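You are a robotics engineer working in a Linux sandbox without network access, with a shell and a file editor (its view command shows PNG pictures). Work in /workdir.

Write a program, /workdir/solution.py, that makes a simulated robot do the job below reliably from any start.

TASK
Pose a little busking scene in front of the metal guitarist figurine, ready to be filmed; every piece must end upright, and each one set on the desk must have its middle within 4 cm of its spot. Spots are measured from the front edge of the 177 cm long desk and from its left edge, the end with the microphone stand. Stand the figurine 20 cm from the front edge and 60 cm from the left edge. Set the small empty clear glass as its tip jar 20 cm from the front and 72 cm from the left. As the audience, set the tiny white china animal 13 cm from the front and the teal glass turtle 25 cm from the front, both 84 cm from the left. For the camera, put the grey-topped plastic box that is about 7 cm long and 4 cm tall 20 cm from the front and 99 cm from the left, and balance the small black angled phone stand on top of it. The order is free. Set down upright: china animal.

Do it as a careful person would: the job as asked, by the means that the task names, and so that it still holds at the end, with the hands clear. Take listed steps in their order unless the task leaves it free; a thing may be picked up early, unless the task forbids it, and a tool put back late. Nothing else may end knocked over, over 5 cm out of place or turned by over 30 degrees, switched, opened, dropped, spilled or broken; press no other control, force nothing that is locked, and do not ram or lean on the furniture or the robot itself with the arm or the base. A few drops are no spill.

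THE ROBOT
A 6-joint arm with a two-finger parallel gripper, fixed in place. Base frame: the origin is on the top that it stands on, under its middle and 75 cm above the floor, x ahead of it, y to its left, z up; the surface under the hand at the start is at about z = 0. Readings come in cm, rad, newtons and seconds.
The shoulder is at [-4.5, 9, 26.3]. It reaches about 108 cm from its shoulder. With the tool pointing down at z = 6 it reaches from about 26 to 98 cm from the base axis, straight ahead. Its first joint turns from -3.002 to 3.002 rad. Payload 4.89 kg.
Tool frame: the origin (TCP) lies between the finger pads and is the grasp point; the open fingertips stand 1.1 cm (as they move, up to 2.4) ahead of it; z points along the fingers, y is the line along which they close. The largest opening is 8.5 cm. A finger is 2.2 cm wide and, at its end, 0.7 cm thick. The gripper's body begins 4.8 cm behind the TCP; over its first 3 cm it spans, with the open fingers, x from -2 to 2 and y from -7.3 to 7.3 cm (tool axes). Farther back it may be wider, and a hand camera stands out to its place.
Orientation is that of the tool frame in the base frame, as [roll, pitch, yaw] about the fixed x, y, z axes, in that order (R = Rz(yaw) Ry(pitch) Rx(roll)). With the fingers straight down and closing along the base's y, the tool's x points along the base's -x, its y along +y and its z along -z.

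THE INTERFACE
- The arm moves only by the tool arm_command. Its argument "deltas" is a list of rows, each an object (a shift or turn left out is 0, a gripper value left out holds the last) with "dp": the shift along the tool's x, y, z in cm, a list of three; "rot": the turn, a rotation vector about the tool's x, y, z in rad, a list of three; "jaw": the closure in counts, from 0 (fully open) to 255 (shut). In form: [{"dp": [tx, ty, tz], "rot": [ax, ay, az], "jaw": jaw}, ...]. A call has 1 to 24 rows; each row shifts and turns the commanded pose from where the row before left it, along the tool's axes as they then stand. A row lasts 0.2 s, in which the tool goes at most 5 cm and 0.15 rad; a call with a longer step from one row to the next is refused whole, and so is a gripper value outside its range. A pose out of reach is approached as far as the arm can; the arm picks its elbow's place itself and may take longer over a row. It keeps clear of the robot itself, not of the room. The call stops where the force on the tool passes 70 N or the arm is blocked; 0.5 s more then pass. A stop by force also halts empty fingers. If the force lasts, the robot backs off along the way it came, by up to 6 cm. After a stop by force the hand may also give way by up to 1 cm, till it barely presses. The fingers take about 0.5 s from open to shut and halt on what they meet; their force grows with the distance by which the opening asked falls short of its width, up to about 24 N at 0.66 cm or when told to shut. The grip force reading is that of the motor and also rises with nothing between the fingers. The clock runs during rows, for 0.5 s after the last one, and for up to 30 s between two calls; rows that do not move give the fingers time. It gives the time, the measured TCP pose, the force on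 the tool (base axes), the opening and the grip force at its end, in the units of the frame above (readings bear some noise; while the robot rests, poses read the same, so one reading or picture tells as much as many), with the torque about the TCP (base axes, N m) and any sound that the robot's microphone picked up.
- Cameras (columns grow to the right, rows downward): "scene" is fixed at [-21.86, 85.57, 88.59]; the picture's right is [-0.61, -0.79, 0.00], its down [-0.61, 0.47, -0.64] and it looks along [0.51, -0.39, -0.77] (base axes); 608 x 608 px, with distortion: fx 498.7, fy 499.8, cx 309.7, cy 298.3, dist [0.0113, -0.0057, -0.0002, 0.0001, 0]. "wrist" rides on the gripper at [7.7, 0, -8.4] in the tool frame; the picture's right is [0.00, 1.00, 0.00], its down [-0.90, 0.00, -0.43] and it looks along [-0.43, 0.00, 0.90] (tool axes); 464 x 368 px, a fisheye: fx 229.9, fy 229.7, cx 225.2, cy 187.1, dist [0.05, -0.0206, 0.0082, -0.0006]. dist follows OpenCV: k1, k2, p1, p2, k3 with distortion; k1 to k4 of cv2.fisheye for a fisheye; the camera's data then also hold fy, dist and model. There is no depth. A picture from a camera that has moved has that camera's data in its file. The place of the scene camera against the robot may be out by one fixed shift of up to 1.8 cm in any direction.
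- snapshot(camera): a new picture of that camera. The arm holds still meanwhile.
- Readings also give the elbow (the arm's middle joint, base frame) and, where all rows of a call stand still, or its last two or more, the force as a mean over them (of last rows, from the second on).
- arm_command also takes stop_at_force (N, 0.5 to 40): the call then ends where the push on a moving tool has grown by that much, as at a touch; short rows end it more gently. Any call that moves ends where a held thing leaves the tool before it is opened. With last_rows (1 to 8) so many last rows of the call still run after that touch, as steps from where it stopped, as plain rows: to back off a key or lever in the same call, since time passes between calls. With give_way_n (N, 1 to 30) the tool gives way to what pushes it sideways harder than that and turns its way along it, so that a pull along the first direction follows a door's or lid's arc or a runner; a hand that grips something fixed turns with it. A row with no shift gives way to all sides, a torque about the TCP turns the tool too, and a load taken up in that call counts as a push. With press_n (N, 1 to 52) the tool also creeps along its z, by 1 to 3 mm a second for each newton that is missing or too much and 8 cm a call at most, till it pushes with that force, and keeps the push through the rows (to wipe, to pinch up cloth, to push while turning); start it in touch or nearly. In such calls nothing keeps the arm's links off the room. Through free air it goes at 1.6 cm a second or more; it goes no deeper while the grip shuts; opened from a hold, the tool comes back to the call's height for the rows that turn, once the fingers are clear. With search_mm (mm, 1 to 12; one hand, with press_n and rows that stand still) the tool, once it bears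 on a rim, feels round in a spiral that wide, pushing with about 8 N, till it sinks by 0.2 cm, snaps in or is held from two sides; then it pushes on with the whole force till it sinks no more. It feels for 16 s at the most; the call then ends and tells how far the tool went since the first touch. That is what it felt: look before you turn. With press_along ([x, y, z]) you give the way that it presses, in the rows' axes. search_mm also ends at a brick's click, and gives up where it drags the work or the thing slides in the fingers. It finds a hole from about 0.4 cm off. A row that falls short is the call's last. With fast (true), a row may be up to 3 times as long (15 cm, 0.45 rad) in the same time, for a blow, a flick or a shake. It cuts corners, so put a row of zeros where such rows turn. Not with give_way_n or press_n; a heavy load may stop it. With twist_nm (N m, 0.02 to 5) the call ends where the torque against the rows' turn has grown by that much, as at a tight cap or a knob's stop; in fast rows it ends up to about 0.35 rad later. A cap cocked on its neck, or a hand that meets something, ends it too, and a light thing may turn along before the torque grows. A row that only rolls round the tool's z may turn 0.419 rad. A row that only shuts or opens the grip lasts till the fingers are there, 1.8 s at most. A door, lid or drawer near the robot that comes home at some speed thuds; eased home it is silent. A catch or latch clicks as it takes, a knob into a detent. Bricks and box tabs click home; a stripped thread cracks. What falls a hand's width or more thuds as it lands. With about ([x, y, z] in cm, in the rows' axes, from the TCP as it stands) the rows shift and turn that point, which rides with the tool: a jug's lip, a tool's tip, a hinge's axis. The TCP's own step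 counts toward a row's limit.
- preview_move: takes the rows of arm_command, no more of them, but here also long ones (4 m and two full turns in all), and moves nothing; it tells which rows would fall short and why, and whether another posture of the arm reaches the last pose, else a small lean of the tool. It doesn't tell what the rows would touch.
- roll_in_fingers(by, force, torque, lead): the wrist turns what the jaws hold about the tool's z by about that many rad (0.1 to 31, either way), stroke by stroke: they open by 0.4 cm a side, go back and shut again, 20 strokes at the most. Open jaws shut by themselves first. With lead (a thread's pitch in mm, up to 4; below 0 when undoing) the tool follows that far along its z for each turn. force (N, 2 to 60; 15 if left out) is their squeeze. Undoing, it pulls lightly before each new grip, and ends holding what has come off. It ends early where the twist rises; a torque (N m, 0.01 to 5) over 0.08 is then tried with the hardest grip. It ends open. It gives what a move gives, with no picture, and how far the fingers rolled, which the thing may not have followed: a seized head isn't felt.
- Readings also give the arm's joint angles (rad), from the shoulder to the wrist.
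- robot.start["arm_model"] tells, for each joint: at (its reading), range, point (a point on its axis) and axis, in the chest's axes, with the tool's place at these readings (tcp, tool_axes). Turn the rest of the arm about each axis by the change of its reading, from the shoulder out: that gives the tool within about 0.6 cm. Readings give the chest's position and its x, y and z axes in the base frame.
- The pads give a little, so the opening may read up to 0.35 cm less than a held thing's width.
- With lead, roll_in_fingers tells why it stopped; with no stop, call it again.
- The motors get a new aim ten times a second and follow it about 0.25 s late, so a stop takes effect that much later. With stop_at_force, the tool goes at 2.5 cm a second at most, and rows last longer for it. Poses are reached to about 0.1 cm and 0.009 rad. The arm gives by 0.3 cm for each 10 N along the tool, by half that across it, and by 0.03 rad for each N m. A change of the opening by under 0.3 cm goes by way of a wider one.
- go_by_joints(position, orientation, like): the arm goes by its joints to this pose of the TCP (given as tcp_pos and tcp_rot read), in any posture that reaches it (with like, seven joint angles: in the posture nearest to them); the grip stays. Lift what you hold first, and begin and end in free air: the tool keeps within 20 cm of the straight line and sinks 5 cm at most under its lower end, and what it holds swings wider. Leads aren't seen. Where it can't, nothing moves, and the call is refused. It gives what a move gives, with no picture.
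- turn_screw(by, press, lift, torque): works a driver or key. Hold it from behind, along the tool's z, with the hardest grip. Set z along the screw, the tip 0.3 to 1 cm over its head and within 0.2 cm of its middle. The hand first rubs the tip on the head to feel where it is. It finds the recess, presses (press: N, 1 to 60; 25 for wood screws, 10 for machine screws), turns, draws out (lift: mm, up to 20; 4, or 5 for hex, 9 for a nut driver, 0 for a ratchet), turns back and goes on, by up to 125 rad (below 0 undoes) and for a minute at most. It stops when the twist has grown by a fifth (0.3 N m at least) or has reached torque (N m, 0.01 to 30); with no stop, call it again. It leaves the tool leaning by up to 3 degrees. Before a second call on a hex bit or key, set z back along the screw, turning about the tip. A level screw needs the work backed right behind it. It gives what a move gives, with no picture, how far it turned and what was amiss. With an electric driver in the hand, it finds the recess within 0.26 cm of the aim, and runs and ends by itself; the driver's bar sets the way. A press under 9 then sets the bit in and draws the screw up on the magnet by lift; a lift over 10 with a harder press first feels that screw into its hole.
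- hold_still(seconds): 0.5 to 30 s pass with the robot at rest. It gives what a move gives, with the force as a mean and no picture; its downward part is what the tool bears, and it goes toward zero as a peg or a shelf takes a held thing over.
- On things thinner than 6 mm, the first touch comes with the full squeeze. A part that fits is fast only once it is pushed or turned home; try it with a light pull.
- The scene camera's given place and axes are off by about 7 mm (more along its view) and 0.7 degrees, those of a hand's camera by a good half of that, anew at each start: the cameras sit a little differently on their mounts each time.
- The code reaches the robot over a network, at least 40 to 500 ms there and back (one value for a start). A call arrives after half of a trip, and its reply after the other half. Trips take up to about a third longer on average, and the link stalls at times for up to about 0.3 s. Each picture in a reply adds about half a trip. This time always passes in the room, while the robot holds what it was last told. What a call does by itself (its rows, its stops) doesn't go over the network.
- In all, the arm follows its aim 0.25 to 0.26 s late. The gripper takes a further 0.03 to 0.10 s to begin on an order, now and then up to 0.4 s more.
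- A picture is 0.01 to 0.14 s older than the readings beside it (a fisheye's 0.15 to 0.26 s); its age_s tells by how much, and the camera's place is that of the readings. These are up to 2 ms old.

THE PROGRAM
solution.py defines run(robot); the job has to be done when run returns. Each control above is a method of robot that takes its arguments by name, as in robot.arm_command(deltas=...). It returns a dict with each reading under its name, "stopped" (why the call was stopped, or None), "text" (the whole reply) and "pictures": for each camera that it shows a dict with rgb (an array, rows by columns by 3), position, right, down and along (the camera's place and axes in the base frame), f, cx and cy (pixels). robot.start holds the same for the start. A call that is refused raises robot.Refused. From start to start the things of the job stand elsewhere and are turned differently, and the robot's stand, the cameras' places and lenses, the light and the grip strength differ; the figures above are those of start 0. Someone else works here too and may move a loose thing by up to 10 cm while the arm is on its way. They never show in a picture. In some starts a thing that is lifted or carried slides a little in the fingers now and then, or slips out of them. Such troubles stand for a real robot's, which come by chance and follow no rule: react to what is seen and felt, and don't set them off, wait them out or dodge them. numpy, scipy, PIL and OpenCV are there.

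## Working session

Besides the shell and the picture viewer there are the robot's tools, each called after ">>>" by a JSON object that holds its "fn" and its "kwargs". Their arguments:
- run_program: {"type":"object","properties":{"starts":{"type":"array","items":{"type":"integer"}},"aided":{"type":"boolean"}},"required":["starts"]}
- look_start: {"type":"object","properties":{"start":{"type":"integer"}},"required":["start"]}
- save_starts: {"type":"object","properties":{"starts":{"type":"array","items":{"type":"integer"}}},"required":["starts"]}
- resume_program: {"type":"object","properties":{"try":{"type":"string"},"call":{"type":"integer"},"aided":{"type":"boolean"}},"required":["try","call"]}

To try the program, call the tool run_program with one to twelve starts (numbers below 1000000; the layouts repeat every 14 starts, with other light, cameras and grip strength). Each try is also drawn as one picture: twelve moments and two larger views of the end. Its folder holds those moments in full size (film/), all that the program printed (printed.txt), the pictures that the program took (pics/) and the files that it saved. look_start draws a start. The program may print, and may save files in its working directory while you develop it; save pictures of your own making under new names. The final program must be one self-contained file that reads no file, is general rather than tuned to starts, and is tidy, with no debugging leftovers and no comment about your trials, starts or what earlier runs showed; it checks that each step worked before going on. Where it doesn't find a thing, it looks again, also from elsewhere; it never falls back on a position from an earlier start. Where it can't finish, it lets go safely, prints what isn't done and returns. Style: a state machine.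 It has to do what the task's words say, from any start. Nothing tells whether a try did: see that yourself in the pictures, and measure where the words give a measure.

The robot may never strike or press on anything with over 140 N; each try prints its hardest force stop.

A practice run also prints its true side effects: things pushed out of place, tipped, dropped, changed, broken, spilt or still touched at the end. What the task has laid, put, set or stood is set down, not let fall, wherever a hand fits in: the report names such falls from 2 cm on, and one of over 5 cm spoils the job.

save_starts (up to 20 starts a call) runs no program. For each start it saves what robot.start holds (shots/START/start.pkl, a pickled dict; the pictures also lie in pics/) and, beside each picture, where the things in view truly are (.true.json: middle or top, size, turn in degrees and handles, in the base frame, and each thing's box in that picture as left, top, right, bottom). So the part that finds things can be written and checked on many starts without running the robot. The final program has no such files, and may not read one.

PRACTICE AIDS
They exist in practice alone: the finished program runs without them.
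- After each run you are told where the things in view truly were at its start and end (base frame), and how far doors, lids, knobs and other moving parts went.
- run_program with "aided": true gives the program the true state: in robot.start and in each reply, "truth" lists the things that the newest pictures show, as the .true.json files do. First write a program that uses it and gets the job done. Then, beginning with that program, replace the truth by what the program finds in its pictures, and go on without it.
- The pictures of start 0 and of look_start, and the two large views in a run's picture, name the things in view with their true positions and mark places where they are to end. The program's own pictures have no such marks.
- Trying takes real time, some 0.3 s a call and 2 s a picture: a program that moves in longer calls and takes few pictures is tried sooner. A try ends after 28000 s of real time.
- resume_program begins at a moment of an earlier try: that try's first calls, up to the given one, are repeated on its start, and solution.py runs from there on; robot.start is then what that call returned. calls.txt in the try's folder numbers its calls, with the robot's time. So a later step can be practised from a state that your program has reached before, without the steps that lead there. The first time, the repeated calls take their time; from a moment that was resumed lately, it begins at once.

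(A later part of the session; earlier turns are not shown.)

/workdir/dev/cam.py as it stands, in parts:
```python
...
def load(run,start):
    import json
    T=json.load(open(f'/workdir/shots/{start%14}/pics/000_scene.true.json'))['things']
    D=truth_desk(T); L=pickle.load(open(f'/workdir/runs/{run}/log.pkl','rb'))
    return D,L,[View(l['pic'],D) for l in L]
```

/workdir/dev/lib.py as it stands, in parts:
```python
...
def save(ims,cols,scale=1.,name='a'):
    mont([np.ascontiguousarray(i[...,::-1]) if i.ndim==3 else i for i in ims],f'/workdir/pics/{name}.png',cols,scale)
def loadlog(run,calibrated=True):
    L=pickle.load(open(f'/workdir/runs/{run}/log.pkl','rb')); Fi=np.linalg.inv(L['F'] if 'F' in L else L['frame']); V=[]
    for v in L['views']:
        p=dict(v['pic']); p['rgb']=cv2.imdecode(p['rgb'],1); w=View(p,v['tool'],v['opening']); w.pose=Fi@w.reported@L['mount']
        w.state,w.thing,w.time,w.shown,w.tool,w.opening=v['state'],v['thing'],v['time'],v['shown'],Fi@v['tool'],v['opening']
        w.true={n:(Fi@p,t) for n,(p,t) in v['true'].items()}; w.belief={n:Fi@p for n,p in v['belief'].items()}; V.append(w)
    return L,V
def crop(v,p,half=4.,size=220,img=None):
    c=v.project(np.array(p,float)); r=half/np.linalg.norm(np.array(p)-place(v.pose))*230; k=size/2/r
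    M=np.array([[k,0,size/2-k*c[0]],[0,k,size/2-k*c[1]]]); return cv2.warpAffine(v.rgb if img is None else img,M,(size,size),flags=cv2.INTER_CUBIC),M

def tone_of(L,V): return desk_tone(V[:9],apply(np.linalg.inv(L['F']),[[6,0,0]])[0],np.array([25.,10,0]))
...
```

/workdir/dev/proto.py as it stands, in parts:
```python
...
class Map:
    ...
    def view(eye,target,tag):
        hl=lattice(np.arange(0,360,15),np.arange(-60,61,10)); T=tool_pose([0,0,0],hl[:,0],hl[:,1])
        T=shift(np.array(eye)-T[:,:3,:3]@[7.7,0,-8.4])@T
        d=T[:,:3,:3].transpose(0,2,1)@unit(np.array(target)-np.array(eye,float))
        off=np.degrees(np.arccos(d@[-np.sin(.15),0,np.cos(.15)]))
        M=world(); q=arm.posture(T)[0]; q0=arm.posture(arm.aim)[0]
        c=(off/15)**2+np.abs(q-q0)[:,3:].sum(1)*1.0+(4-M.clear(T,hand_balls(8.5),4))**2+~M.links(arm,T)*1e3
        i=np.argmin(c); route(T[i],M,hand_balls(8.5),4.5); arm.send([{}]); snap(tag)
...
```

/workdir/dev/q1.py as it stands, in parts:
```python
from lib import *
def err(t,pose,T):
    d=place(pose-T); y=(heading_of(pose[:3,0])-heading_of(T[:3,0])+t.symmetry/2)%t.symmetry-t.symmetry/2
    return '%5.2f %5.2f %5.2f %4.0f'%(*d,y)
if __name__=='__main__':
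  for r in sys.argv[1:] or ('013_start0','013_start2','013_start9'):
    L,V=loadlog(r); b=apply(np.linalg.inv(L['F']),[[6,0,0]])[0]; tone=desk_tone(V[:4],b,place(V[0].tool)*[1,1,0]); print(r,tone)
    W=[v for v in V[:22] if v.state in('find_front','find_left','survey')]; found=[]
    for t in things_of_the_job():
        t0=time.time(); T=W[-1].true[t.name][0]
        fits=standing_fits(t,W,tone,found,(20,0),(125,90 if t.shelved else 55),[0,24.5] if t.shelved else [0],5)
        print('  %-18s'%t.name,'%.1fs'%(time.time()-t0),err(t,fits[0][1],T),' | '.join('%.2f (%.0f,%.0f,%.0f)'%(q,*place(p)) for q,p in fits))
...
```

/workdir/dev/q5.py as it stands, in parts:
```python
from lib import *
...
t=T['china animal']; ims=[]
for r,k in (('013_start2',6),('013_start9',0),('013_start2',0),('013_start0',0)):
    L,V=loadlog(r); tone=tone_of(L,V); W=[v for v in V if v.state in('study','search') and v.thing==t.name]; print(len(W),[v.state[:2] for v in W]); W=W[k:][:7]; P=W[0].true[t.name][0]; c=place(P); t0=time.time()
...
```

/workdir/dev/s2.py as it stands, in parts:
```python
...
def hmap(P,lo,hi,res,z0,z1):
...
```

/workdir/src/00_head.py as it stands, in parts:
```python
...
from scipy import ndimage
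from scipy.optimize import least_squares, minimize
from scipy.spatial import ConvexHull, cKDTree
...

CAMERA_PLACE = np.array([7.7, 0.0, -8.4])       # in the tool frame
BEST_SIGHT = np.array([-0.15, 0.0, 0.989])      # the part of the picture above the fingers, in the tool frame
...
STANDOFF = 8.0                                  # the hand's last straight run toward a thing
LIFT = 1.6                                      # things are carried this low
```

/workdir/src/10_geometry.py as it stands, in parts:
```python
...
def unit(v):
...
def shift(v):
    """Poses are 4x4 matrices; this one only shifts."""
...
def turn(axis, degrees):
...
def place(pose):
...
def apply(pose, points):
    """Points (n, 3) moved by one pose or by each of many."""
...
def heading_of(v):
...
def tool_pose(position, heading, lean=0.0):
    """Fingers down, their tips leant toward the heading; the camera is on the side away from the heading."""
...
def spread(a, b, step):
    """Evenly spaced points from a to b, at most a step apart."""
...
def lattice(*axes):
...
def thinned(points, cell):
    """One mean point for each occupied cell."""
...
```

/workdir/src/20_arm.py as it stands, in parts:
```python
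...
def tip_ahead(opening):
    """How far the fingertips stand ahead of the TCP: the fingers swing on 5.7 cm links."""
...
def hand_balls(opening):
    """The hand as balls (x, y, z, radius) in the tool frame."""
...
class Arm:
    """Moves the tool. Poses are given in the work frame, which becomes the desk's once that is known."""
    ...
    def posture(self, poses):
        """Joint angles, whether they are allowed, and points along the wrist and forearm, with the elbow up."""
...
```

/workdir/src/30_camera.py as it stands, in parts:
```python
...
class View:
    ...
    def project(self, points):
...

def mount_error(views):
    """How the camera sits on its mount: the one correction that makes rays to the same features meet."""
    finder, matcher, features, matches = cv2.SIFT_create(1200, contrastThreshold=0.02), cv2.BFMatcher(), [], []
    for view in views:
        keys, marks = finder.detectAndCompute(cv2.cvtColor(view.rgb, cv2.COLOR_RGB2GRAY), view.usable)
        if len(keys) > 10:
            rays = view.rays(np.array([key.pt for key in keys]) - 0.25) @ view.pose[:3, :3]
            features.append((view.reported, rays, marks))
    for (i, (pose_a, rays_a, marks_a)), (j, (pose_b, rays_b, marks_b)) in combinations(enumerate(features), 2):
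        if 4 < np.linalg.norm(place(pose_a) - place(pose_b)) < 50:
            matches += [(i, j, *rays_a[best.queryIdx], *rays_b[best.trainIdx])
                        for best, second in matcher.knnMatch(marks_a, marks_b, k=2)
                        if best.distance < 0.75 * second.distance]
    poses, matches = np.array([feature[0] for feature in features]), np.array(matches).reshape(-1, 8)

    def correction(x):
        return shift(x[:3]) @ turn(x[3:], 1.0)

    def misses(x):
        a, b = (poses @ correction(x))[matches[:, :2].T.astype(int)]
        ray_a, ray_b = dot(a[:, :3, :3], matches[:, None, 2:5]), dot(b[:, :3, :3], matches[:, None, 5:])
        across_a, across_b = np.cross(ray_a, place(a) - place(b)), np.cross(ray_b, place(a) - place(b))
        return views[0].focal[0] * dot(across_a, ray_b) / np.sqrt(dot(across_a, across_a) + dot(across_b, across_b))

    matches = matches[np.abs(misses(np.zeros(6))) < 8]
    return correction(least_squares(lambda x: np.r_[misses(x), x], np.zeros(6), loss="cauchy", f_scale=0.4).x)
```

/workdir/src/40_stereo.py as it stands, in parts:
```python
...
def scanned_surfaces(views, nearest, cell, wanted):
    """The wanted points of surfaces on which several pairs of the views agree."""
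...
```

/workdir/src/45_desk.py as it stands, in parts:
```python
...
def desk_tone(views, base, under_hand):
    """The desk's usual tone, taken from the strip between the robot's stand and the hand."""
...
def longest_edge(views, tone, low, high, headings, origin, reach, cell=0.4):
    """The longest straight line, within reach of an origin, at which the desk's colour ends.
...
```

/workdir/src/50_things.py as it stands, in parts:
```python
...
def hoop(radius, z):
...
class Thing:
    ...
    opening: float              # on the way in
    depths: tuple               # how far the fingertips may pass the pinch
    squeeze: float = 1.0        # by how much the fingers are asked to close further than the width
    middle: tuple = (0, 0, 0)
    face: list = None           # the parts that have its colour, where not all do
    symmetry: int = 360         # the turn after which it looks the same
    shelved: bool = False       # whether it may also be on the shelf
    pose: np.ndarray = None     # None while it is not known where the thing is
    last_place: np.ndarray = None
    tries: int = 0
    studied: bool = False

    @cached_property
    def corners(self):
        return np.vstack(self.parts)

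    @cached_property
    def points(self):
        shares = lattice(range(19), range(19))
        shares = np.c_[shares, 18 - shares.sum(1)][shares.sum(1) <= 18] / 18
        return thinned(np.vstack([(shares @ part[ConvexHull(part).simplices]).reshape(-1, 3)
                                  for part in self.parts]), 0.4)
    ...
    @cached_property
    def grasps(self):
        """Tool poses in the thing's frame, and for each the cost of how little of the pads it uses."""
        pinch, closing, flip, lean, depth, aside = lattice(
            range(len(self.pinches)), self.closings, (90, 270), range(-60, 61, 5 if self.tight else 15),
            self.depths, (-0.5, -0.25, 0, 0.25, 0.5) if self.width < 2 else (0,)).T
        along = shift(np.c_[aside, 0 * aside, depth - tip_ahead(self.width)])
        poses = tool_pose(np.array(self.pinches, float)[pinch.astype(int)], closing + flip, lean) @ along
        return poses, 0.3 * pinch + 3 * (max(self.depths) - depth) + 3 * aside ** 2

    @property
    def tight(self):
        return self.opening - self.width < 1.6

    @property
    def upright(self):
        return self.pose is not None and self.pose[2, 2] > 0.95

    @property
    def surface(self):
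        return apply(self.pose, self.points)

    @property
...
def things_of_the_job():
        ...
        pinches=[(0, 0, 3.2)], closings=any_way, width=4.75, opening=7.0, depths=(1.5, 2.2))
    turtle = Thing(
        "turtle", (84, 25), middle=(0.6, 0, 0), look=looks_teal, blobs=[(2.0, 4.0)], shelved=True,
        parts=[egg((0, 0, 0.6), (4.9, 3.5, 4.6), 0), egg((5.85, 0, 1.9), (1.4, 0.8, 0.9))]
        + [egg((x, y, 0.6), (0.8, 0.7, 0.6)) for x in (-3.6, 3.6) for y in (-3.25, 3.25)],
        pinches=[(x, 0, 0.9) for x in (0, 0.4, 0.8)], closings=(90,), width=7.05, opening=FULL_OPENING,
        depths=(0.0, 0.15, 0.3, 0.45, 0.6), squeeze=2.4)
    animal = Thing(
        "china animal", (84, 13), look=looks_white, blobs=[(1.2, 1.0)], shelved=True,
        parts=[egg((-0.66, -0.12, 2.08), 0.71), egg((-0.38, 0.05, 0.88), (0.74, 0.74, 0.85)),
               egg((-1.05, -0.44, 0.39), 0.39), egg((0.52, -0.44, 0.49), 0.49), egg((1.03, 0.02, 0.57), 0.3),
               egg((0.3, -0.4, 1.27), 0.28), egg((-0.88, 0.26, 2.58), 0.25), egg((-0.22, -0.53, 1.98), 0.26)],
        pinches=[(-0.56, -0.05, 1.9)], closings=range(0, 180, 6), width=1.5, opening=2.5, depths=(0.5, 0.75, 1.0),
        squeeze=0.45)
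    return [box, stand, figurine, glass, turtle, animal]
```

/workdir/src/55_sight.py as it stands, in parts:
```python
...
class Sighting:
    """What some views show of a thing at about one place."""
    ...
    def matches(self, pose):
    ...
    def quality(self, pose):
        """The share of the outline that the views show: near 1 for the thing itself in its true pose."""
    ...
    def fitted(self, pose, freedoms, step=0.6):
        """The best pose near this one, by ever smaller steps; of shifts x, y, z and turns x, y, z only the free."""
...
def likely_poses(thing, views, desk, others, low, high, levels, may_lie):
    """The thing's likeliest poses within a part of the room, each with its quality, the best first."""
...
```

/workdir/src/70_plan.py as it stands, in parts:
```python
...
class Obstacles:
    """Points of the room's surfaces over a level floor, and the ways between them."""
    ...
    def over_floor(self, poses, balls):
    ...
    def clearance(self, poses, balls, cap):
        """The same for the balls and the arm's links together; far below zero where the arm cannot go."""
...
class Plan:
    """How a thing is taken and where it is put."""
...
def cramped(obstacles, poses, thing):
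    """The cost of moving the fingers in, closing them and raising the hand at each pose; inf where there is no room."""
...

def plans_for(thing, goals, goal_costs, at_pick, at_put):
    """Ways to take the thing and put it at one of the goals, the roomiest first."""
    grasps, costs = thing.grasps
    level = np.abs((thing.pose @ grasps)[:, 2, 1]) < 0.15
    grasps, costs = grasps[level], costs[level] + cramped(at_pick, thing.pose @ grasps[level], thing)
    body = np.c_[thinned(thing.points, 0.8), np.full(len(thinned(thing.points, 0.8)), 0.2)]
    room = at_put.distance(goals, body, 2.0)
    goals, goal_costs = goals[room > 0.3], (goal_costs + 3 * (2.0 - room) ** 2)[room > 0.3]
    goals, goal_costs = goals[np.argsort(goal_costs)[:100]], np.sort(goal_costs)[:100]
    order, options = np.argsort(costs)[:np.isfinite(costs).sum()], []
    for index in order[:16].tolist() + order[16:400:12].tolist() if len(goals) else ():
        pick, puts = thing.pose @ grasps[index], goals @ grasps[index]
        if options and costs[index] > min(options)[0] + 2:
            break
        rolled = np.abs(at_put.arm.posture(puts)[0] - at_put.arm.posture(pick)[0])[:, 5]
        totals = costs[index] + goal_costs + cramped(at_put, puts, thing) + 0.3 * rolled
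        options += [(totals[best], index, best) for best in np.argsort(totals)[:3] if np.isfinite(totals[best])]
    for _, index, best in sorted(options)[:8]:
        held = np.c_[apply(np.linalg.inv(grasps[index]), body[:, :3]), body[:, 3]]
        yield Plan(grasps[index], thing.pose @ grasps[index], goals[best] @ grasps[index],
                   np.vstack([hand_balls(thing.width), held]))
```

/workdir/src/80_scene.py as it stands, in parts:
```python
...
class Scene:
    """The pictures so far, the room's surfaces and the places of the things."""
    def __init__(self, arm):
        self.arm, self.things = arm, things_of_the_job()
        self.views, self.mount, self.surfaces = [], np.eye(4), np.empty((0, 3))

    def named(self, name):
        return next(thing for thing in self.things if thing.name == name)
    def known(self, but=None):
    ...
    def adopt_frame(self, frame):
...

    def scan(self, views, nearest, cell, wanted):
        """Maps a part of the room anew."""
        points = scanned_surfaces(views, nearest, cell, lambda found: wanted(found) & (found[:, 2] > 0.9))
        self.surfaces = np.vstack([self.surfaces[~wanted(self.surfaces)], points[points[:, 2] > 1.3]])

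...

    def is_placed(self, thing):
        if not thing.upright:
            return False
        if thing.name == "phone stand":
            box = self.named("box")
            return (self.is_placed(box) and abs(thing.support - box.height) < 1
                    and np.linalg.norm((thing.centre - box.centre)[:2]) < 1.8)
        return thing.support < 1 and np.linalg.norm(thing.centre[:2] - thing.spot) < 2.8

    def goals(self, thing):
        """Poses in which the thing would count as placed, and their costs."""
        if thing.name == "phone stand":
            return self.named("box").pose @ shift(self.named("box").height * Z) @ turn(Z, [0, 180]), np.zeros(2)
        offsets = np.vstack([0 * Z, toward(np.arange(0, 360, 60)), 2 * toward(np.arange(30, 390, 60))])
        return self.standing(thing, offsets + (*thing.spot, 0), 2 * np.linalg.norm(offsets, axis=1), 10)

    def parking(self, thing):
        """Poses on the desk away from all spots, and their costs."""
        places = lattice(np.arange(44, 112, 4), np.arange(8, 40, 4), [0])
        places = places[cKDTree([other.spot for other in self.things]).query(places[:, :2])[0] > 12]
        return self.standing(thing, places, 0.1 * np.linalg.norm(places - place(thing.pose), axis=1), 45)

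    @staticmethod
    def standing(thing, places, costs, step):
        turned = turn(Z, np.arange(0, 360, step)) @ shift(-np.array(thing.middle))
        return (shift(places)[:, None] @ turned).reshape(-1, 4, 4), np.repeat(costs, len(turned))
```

View /workdir/pics/a.png

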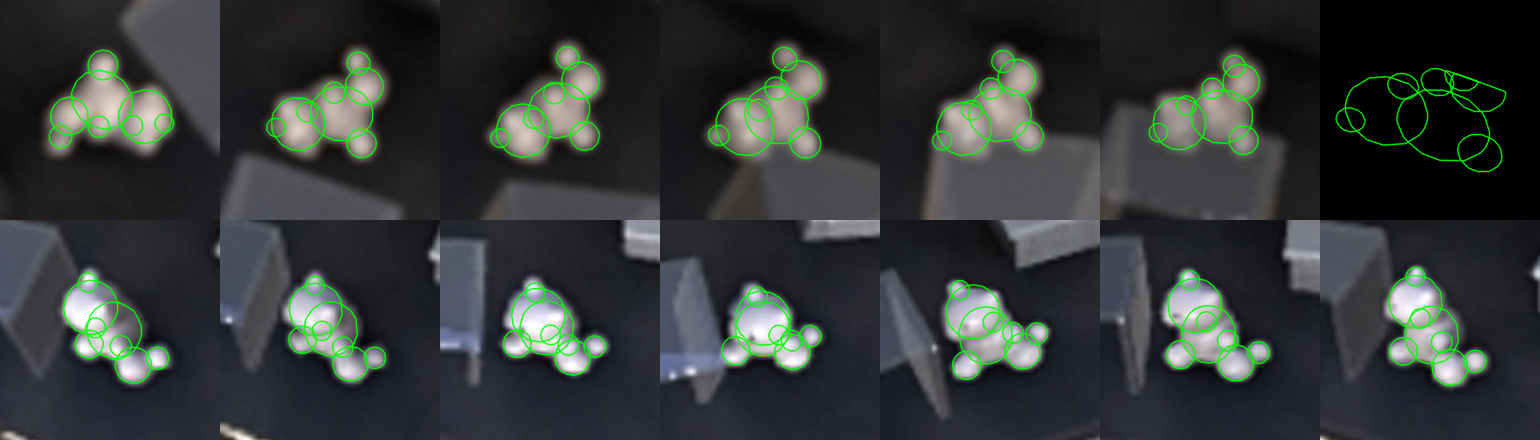

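```bash
cd /workdir
python3 - <<'EOF'
s=open('src/50_things.py').read()
a=s.index('    @cached_property\n    def grasps'); b=s.index('    @property\n    def upright')
s=s[:a]+'''    def grasps(self):
        """Tool poses that hold the thing as it now stands or lies, and the costs of how little of the pads they use."""
        closings, depths = (self.closings, self.depths) if self.upright else (range(0, 180, 6), (0.3, *self.depths))
        pinch, closing, flip, lean, depth, aside = lattice(
            range(len(self.pinches)), closings, (90, 270), range(-60, 61, 5 if self.tight else 15),
            depths, (-0.5, -0.25, 0, 0.25, 0.5) if self.width < 2 else (0,)).T
        tip, heading = tip_ahead(self.width), heading_of(self.pose[:3, 1]) - 90 + closing + flip
        poses = tool_pose(apply(self.pose, self.pinches)[pinch.astype(int)], heading, lean)
        poses = poses @ shift(np.c_[aside, 0 * aside, depth - tip])
        x, y, z = np.moveaxis(apply(np.linalg.inv(poses), self.surface), -1, 0)
        between = (np.abs(x) < 1.1) & (z < tip)
        sides = np.array([np.where(between, side * y, -9).max(1) for side in (1, -1)])
        misfit = np.abs(sides - self.width / 2).max(0) * (not self.upright)
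        costs = 0.3 * pinch + 3 * (max(depths) - depth) + 3 * aside ** 2 + 10 * misfit
        return poses[misfit < 0.25], costs[misfit < 0.25]

    @property
    def tight(self):
        return self.opening - self.width < 1.6

'''+s[b:]
s=s.replace("    last_place: np.ndarray = None\n","    last_pose: np.ndarray = None\n")
open('src/50_things.py','w').write(s)

s=open('src/70_plan.py').read()
a=s.index('def plans_for')
s=s[:a]+'''def plans_for(thing, goals, goal_costs, at_pick, at_put):
    """Ways to take the thing and put it at one of the goals, the roomiest first."""
    picks, costs = thing.grasps()
    grasps, costs = np.linalg.inv(thing.pose) @ picks, costs + cramped(at_pick, picks, thing)
    body = thinned(thing.points, 0.8)
    body = np.c_[body, np.full(len(body), 0.2)]
    room = at_put.distance(shift(LIFT * Z) @ goals, body, 1.5)
    goals, goal_costs = goals[room > 0.3], (goal_costs + 5 * (1.5 - room) ** 2)[room > 0.3]
    goals, goal_costs = goals[np.argsort(goal_costs)[:100]], np.sort(goal_costs)[:100]
    if len(goals) == 0:
        return
    costs[at_put.over_floor(goals[0] @ grasps, hand_balls(thing.width)) < 0.1] = np.inf
    order, options = np.argsort(costs)[:np.isfinite(costs).sum()], []
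    for index in order[:16].tolist() + order[16:400:12].tolist():
        puts = goals @ grasps[index]
        if options and costs[index] > min(options)[0] + 2:
            break
        rolled = np.abs(at_put.arm.posture(puts)[0] - at_put.arm.posture(picks[index])[0])[:, 5]
        totals = costs[index] + goal_costs + cramped(at_put, puts, thing) + 0.3 * rolled
        options += [(totals[best], index, best) for best in np.argsort(totals)[:3] if np.isfinite(totals[best])]
    for _, index, best in sorted(options)[:8]:
        held = np.c_[apply(np.linalg.inv(grasps[index]), body[:, :3]), body[:, 3]]
        yield Plan(grasps[index], picks[index], goals[best] @ grasps[index], np.vstack([hand_balls(thing.width), held]))


'''
open('src/70_plan.py','w').write(s)

s=open('src/80_scene.py').read()
s=s.replace('''        self.views, self.mount, self.surfaces = [], np.eye(4), np.empty((0, 3))
''','''        self.views, self.mount, self.surfaces = [], np.eye(4), np.empty((0, 3))
        self.desk = None
''')
a=s.index('    def scan('); b=s.index('    def is_placed')
s=s[:a]+'''    def front_frame(self, under_hand):
        """A frame with x along the desk's front edge, which is the long edge near the robot's stand."""
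        base = self.arm.base
        self.desk = desk_tone(self.views, base, under_hand)
        normal, distance, length = longest_edge(
            self.views, self.desk, under_hand - 100, under_hand + 100, np.arange(0, 360, 0.5), base, (3, 30))
        return shift(base + distance * normal) @ turn(Z, heading_of(normal) + 90) if length > 30 else None

    def corner_frame(self):
        """The frame of the desk's front left corner, from the frame of its front edge."""
        base = self.arm.base
        self.desk = desk_tone(self.views, base, base * X - 100 * X + 10 * Y)
        normal, distance, length = longest_edge(
            self.views, self.desk, (-DESK_LENGTH, -8), (0, 8), np.arange(267, 273, 0.1), base, (3, 30), 0.25)
        _, left, depth = longest_edge(
            self.views, self.desk, (-DESK_LENGTH, 1), (0, 26), [heading_of(normal) - 90], base, (40, DESK_LENGTH), 0.25)
        frame = shift(base + distance * normal) @ turn(Z, heading_of(normal) + 90) @ shift(-left * X)
        return frame if length > 30 and depth > 8 else None

    def scan(self, views, nearest, cell, wanted):
        """Maps a part of the room anew."""
        points = scanned_surfaces(views, nearest, cell, lambda found: wanted(found) & (found[:, 2] > 0.9))
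        self.surfaces = np.vstack([self.surfaces[~wanted(self.surfaces)], points[points[:, 2] > 1.3]])

    def unmap(self, thing, views, blur):
        """Takes a thing out of the map, with what stereo drapes round and behind it; its own shape stands in."""
        near = np.linalg.norm(self.surfaces - thing.centre, axis=1) < thing.radius + 3
        points = self.surfaces[near]
        aside = [cKDTree(unit(thing.surface - eye)).query(unit(points - eye))[0] * np.linalg.norm(points - eye, axis=1)
                 for eye in (place(view.pose) for view in views)]
        height = points[:, 2] - thing.support
        skirt = cKDTree(thing.surface[:, :2]).query(points[:, :2])[0] < 1.3 + blur - height
        near[near] = (height > -1) & (skirt | (np.percentile(aside, 70, axis=0) < blur))
        self.surfaces = self.surfaces[~near]

    @property
    def shelf(self):
        """The height at which most of the raised surfaces lie."""
        return np.argmax(np.bincount(np.rint(self.surfaces[self.surfaces[:, 2] > 18, 2]).astype(int), minlength=1))

    def tall_parts(self):
        """What stands well above the shelf, such as a plain screen, is taken to go on upward unseen."""
        tall = thinned(self.surfaces[self.surfaces[:, 2] > self.shelf + 8.5], 1.0)
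        tall = tall[cKDTree(tall).query(tall, 5)[0][:, -1] < 2.2]
        return thinned(np.vstack([tall + rise * Z for rise in range(1, 32)]), 1.0)

    def obstacles(self, but=None, floor=0.0):
        """All that the hand must avoid; a floor stands in for the mapped surfaces up to its height."""
        points = [self.surfaces[self.surfaces[:, 2] > floor + 0.6], self.tall_parts()]
        points += [apply(thing.last_pose if thing.pose is None else thing.pose, thing.points) for thing in self.things
                   if thing is not but and not (thing.pose is None and thing.last_pose is None)]
        return Obstacles(self.arm, np.vstack(points), floor)

    def lose(self, thing, pose=None):
        thing.last_pose = thing.pose if pose is None else pose
        thing.pose, thing.studied = None, False

    def find(self, thing, views, near=None, reach=0.0):
        """Looks for a thing within reach of a place, or else all over the desk and the shelf."""
        low, high, levels = (20, 0), (self.arm.base[0] - 8, 90 if thing.shelved else 55), [0]
        if near is not None:
            low, high = near[:2] - reach, near[:2] + reach
        if thing.shelved and (near is None or near[2] > 10):
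            levels = [self.shelf + 0.6] + [0] * (near is None)
        box = self.named("box")
        if thing.name == "phone stand" and box.upright and near is not None:
            levels.append(box.height)
        fits = likely_poses(thing, views, self.desk, self.known(thing), low, high, levels, near is not None)
        if fits and fits[0][0] > SURE:
            thing.pose = fits[0][1]
        elif thing.pose is not None:
            self.lose(thing)

    def unchanged(self, view, target=None):
        """Whether all that a picture shows near the hand is where it was. What is not has to be found anew."""
        gone = []
        for thing in self.known():
            sighting = Sighting(thing, [view], thing.centre, self.desk, self.known(thing))
            if np.linalg.norm(thing.centre - place(view.pose)) > 32 or sighting.matches(thing.pose)[2, 0] < 0.5:
                continue
            pose = sighting.fitted(thing.pose, (0, 1), 0.3)
            if sighting.quality(pose) < 0.8 * SURE or np.linalg.norm(place(pose - thing.pose)) > 0.7:
                gone.append(thing)
            elif thing is target:
                thing.pose = pose
        for thing in gone:
            self.lose(thing)
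        return not gone

'''+s[b:]
s=s.replace('''        return self.standing(thing, offsets + (*thing.spot, 0), 2 * np.linalg.norm(offsets, axis=1), 10)''','''        return self.resting(thing, np.eye(4), offsets + (*thing.spot, 0), 2 * np.linalg.norm(offsets, axis=1), 10)''')
a=s.index('    def parking(')
s=s[:a]+'''    def parking(self, thing):
        """Poses on the desk away from all spots, standing or lying as the thing now does, and their costs."""
        places = lattice(np.arange(44, 112, 4), np.arange(8, 40, 4), [0])
        places = places[cKDTree([other.spot for other in self.things]).query(places[:, :2])[0] > 10]
        room = self.obstacles(thing).distance(shift(places + 5 * Z), np.zeros((1, 4)), 12)
        return self.resting(thing, thing.pose, places, 0.05 * np.linalg.norm(places - thing.centre, axis=1) - room, 45)

    @staticmethod
    def resting(thing, pose, places, costs, step):
        """The thing, tilted as in the pose, with its middle over each place and turned every way."""
        middle, lowest = apply(pose, [thing.middle])[0], apply(pose, thing.corners)[:, 2].min()
        turned = turn(Z, np.arange(0, 360, step)) @ shift((-middle[0], -middle[1], -lowest)) @ pose
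        return (shift(places)[:, None] @ turned).reshape(-1, 4, 4), np.repeat(costs, len(turned))


'''
open('src/80_scene.py','w').write(s)
s=open('src/00_head.py').read()
s=s.replace("least_squares, minimize","least_squares").replace("CAMERA_PLACE =","DESK_LENGTH = 177.0\nCAMERA_PLACE =")
s=s.replace("# things are carried this low\n","# things are carried this low\nSURE = 0.42                                     # the share of a thing's outline that must show in the pictures\n")
open('src/00_head.py','w').write(s)
s=open('dev/lib.py').read()
s+='''
class FakeRobot:
    class Refused(Exception): pass
    def __init__(s,start): s.start=start
def scene_of(L,V):
    arm=Arm(FakeRobot(L['start'])); arm.adopt_frame(L['F']); S=Scene(arm); S.desk=tone_of(L,V)
    n,Fr,P=L['maps'][0]; S.surfaces=apply(np.linalg.inv(L['F'])@Fr,P); return S
'''
open('dev/lib.py','w').write(s)
EOF
cd dev && cat > q6.py <<'EOF'
from lib import *
def obox(c,s,yaw): return apply(shift(c)@turn(Z,yaw),dense(-np.array(s)/2,np.array(s)/2,.1))
def dense(lo,hi,c):
    P=lattice(*[spread([a],[b],c)[:,0] for a,b in zip(lo,hi)]); return P[np.any(np.isclose(P,lo)|np.isclose(P,hi),1)]
TRUEO=dict(riser=obox((56,72.2,26.9),(4,3,3.1),12),mon=dense((40,77,32.3),(81.2,78,50),.3),pipe=np.vstack([hoop(1.1,z)+(46.8,71.5,0) for z in np.arange(24,37.3,.2)]))
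def report(p,t):
    G=p.pick; h=heading_of(G[:3,2]); cl={k:min(Obstacles(None,P).distance(G@shift(-b*Z),hand_balls(t.opening),3) for b in (0,.5,1,2,3,5)).round(2) for k,P in TRUEO.items()}
    pin=apply(np.linalg.inv(p.grasp),t.pinches)[0]
    return 'head %4.0f lean %2.0f camz %.1f aside %.2f depth %.2f put-lean %2.0f'%(h,np.degrees(np.arccos(-G[2,2])),G[2,0],pin[0],tip_ahead(t.width)-pin[2],np.degrees(np.arccos(-p.put[2,2])))+''.join(' %s %.2f'%kv for kv in cl.items())
if __name__=='__main__':
  for r,k in (('013_start0',0),('013_start9',0),('013_start2',0),('013_start2',6)):
    L,V=loadlog(r); S=scene_of(L,V); t=S.named('china animal'); W=[v for v in V if v.state in('study','search') and v.thing==t.name][k:][:7]; c=place(W[0].true[t.name][0])
    for o in S.things:
        if o is not t: o.pose=W[0].true[o.name][0]
    S.scan(W,13,.3,lambda p:np.linalg.norm(p-c,axis=1)<20); S.find(t,W,c,5); S.unmap(t,W,.5); t0=time.time()
    pickle.dump((t.pose,S.surfaces),open(f'/tmp/st_{r}_{k}.pkl','wb'))
    P=list(plans_for(t,*S.goals(t),S.obstacles(t,t.support),S.obstacles(t))); print(r,k,place(t.pose),len(P),'%.0fs'%(time.time()-t0))
    if not P: P=list(plans_for(t,*S.parking(t),S.obstacles(t,t.support),S.obstacles(t))); print('parking',len(P))
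    for p in P[::3]: print('  ',report(p,t))
EOF
python3 q6.py
```

```text
013_start0 0 [60.07 73.   25.38] 8 9s
   head  149 lean 35 camz -0.6 aside 0.00 depth 1.00 put-lean 35 riser -0.42 mon 0.59 pipe 3.00
   head  143 lean 45 camz -0.7 aside 0.00 depth 1.00 put-lean 45 riser -0.45 mon 1.98 pipe 3.00
   head  143 lean 45 camz -0.7 aside 0.00 depth 1.00 put-lean 45 riser -0.45 mon 1.98 pipe 3.00
013_start9 0 [60.02 72.89 25.43] 8 6s
   head  143 lean 25 camz -0.4 aside -0.50 depth 0.50 put-lean 25 riser -0.34 mon 1.06 pipe 3.00
   head  143 lean 30 camz -0.5 aside -0.50 depth 0.50 put-lean 30 riser -0.34 mon 1.48 pipe 3.00
   head  149 lean 35 camz -0.6 aside -0.25 depth 0.50 put-lean 35 riser -0.37 mon 0.96 pipe 3.00
013_start2 0 [50.07 72.03 25.6 ] 8 6s
   head  147 lean 25 camz -0.4 aside -0.00 depth 1.00 put-lean 25 riser 1.23 mon 1.60 pipe 0.38
   head  147 lean 25 camz -0.4 aside -0.00 depth 1.00 put-lean 25 riser 1.23 mon 1.60 pipe 0.38
   head  141 lean 25 camz -0.4 aside -0.25 depth 1.00 put-lean 25 riser 1.07 mon 2.36 pipe 0.37
013_start2 6 [55.79 77.45 26.48] 0 1s
parking 0
```

```bash
cd /workdir/dev && cat > q7.py <<'EOF'
from q6 import *
ims=[]
for r,k in (('013_start0',0),('013_start9',0)):
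    pose,S=pickle.load(open(f'/tmp/st_{r}_{k}.pkl','rb')); F=np.load(f'/tmp/fine_{r}.npy'); t=things_of_the_job()[-1]; t.pose=pose
    for z0,z1 in ((26,26.8),(26.8,27.6),(27.6,28.2),(28.2,29.5)):
        im=np.zeros((400,400,3),np.uint8)
        for P,col,rad in ((TRUEO['riser'],(0,70,160),1),(t.surface,(255,255,255),2),(F,(255,0,0),2),(S,(0,255,0),2)):
            for p in P[(P[:,2]>z0)&(P[:,2]<z1)]: cv2.circle(im,(int((p[0]-54.5)*50),int((77-p[1])*50)),rad,col,-1)
        ims.append(im)
save(ims,4)
EOF
python3 q7.py
```

```text
(no output)
```

View /workdir/pics/a.png

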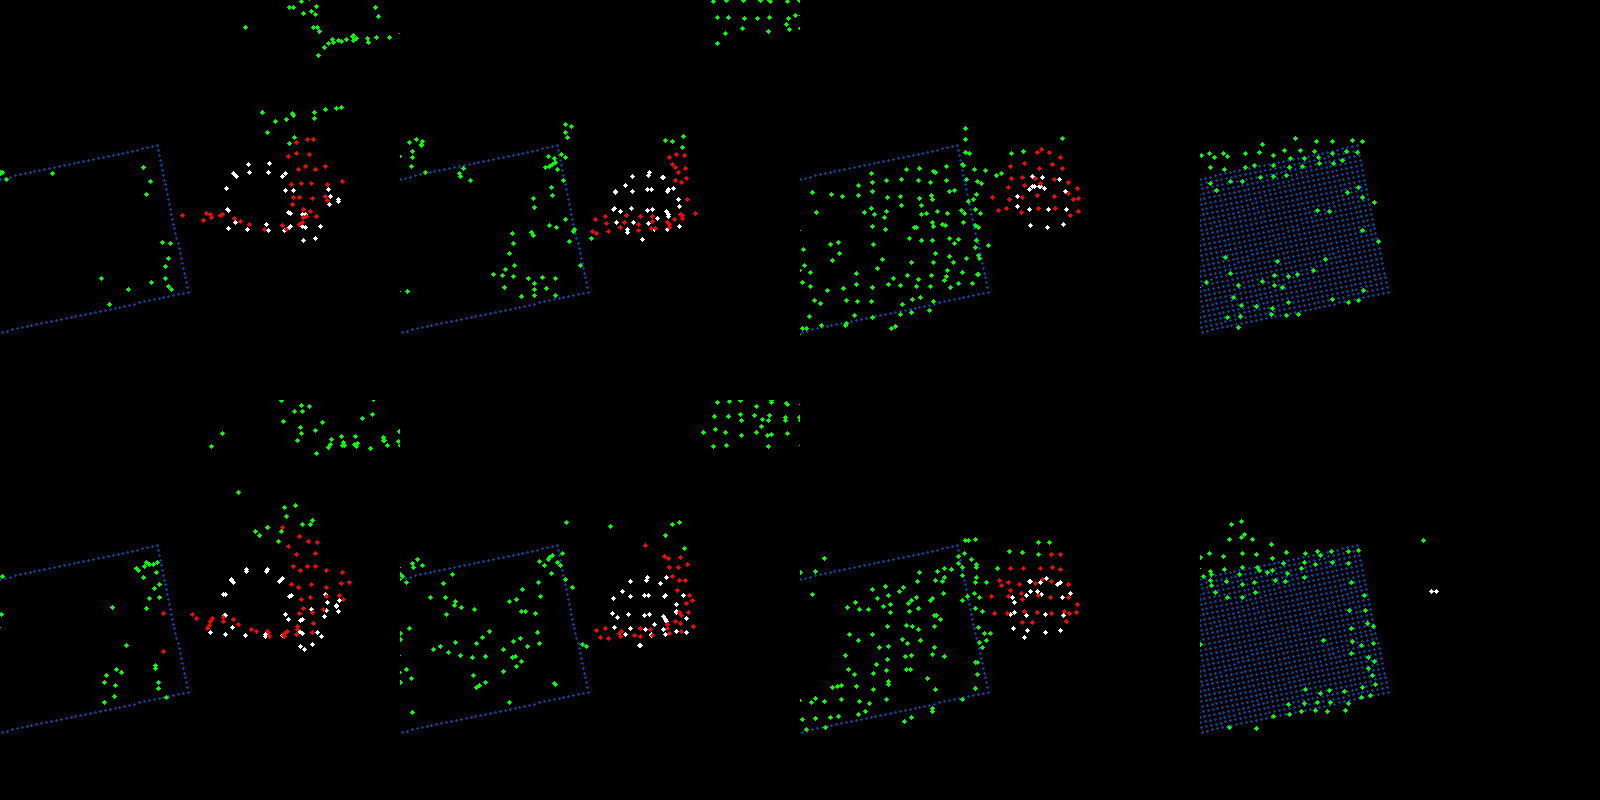

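```bash
cd /workdir && python3 - <<'EOF'
s=open('src/30_camera.py').read()
s=s.replace('''

def mount_error''','''
    def without(self, things):
        """This view with the things painted out, so that stereo maps only what is round them."""
        view, mask = copy(self), np.zeros_like(self.usable)
        for thing in things:
            for part in thing.parts:
                cv2.fillConvexPoly(mask, cv2.convexHull(np.int32(self.project(apply(thing.pose, part)))), 1)
        mask = cv2.dilate(mask, cv2.getStructuringElement(cv2.MORPH_ELLIPSE, (9, 9))) & self.usable
        view.rgb, view.usable = cv2.inpaint(self.rgb, mask, 3, cv2.INPAINT_TELEA), self.usable - mask
        return view


def mount_error''')
open('src/30_camera.py','w').write(s)
s=open('src/00_head.py').read()
open('src/00_head.py','w').write("from copy import copy\n"+s)
s=open('src/80_scene.py').read()
a=s.index('    def scan('); b=s.index('    @property\n    def shelf')
s=s[:a]+'''    def scan(self, views, nearest, cell, wanted):
        """Maps a part of the room anew, all but the things whose places are known."""
        points = scanned_surfaces([view.without(self.known()) for view in views], nearest, cell,
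                                  lambda found: wanted(found) & (found[:, 2] > 0.9))
        self.surfaces = np.vstack([self.surfaces[~wanted(self.surfaces)], points[points[:, 2] > 1.3]])

'''+s[b:]
s=s.replace('''    def obstacles(self, but=None, floor=0.0):
        """All that the hand must avoid; a floor stands in for the mapped surfaces up to its height."""
        points = [self.surfaces[self.surfaces[:, 2] > floor + 0.6], self.tall_parts()]
''','''    def obstacles(self, but=None, floor=0.0):
        """All that the hand must avoid; a floor stands in for the mapped surfaces up to its height."""
        points = [self.surfaces[self.surfaces[:, 2] > floor + 0.8], self.tall_parts()]
        if floor > 10:
            low = points[0][points[0][:, 2] < floor + 4]
            points += [low[low[:, 2] > floor + 0.8 + drop] - drop * Z for drop in np.arange(0.5, 3.2, 0.5)]
''')
open('src/80_scene.py','w').write(s)
EOF
cd dev && sed -i 's/S.scan(W,13,.3,lambda p:np.linalg.norm(p-c,axis=1)<20); S.find(t,W,c,5); S.unmap(t,W,.5);/S.find(t,W,c,5); S.scan(W,13,.3,lambda p:np.linalg.norm(p-c,axis=1)<20);/' q6.py && python3 q6.py && sed -i 's/(F,(255,0,0),2),//' q7.py && python3 q7.py
```

```text
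013_start0 0 [60.07 72.95 25.43] 8 9s
   head  155 lean 50 camz -0.8 aside -0.50 depth 0.50 put-lean 50 riser 0.00 mon 0.92 pipe 3.00
   head  155 lean 50 camz -0.8 aside -0.50 depth 0.50 put-lean 50 riser 0.00 mon 0.92 pipe 3.00
   head  149 lean 35 camz -0.6 aside -0.50 depth 0.50 put-lean 35 riser -0.15 mon 1.01 pipe 3.00
013_start9 0 [60.02 72.89 25.43] 8 9s
   head  149 lean 40 camz 0.6 aside 0.50 depth 0.50 put-lean 40 riser -0.21 mon 1.38 pipe 3.00
   head  149 lean 45 camz -0.7 aside -0.50 depth 0.50 put-lean 45 riser -0.20 mon 1.67 pipe 3.00
   head  149 lean 45 camz -0.7 aside -0.50 depth 0.50 put-lean 45 riser -0.20 mon 1.67 pipe 3.00
013_start2 0 [50.07 72.03 25.6 ] 8 8s
   head  147 lean 25 camz -0.4 aside -0.25 depth 1.00 put-lean 25 riser 1.07 mon 1.71 pipe 0.59
   head  147 lean 25 camz -0.4 aside -0.00 depth 1.00 put-lean 25 riser 1.23 mon 1.60 pipe 0.38
   head  141 lean 25 camz -0.4 aside -0.25 depth 1.00 put-lean 25 riser 1.07 mon 2.36 pipe 0.37
013_start2 6 [55.79 77.45 26.48] 0 1s
parking 0
```

View /workdir/pics/a.png

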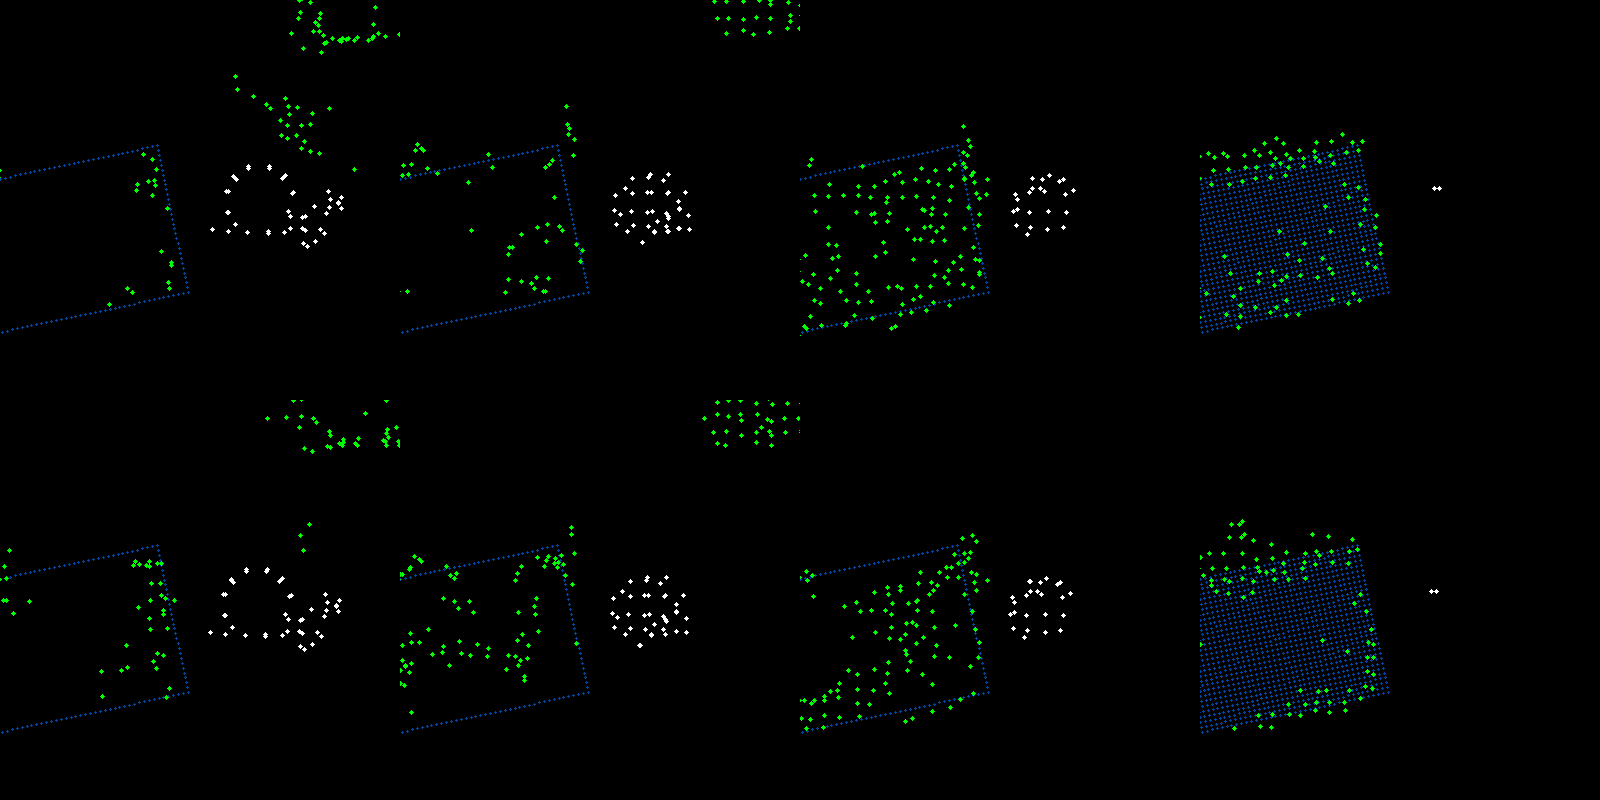

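```bash
cd /workdir/dev && cat > q8.py <<'EOF'
from q6 import *
r,k='013_start2',6
L,V=loadlog(r); S=scene_of(L,V); t=S.named('china animal'); t.pose,S.surfaces=pickle.load(open(f'/tmp/st_{r}_{k}.pkl','rb'))
print(t.pose,apply(t.pose,t.pinches),t.support)
G,c=t.grasps(); print(len(G)); O=S.obstacles(t,t.support); fl=O.over_floor(G,hand_balls(t.width)); print((fl>.1).sum(),(fl>-.1).sum())
k=fl>-.1; G,c,fl=G[k],c[k],fl[k]
room=np.min([O.clearance(G@shift(-b*Z),hand_balls(t.opening),1.2) for b in (0,1.2,2.5,4.5)],0)
tr=np.min([Obstacles(None,np.vstack(list(TRUEO.values()))).distance(G@shift(-b*Z),hand_balls(t.opening),1.2) for b in (0,1.2,2.5,4.5)],0)
for key in (room,tr):
  for i in np.argsort(-key)[:5]: print(np.round(heading_of(G[i,:3,1])),np.round(heading_of(G[i,:3,2])),np.degrees(np.arccos(-G[i,2,2])).round(),'cost',c[i].round(1),'floor',fl[i].round(2),'room',room[i].round(2),'true',tr[i].round(2))
from s2 import hmap
Q=S.surfaces; cc=t.centre; W=[v for v in V if v.state in('study','search') and v.thing==t.name][6:13]
save([cv2.resize(hmap(Q[Q[:,2]<31],cc[:2]-(8,7),cc[:2]+(8,7),.3,24,30),(450,400),interpolation=0),cv2.resize(crop(W[3],cc,9,450)[0],(450,400)),cv2.resize(crop(W[1],cc,9,450)[0],(450,400))],3)
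EOF
python3 q8.py
```

```text
[[-0.36 -0.33 -0.87 55.79]
 [ 0.61  0.63 -0.49 77.45]
 [ 0.71 -0.71 -0.03 26.48]
 [ 0.    0.    0.    1.  ]] [[54.35 76.15 26.07]] 25.351113238541252
2322
272 617
-20.0 70.0 60.0 cost 5.1 floor 0.05 room -1.0 true -0.96
148.0 58.0 10.0 cost 3.5 floor -0.06 room -9.0 true -1.26
148.0 58.0 15.0 cost 4.1 floor 0.01 room -9.0 true -1.2
148.0 58.0 40.0 cost 4.1 floor 0.1 room -9.0 true -1.28
148.0 58.0 40.0 cost 3.5 floor -0.06 room -9.0 true -1.26
-20.0 70.0 60.0 cost 5.1 floor 0.05 room -1.0 true -0.96
-26.0 64.0 60.0 cost 3.8 floor 0.05 room -9.0 true -1.0
-44.0 -134.0 40.0 cost 5.3 floor 0.1 room -9.0 true -1.02
130.0 40.0 25.0 cost 2.9 floor 0.08 room -9.0 true -1.03
118.0 28.0 25.0 cost 3.4 floor -0.1 room -9.0 true -1.03
```

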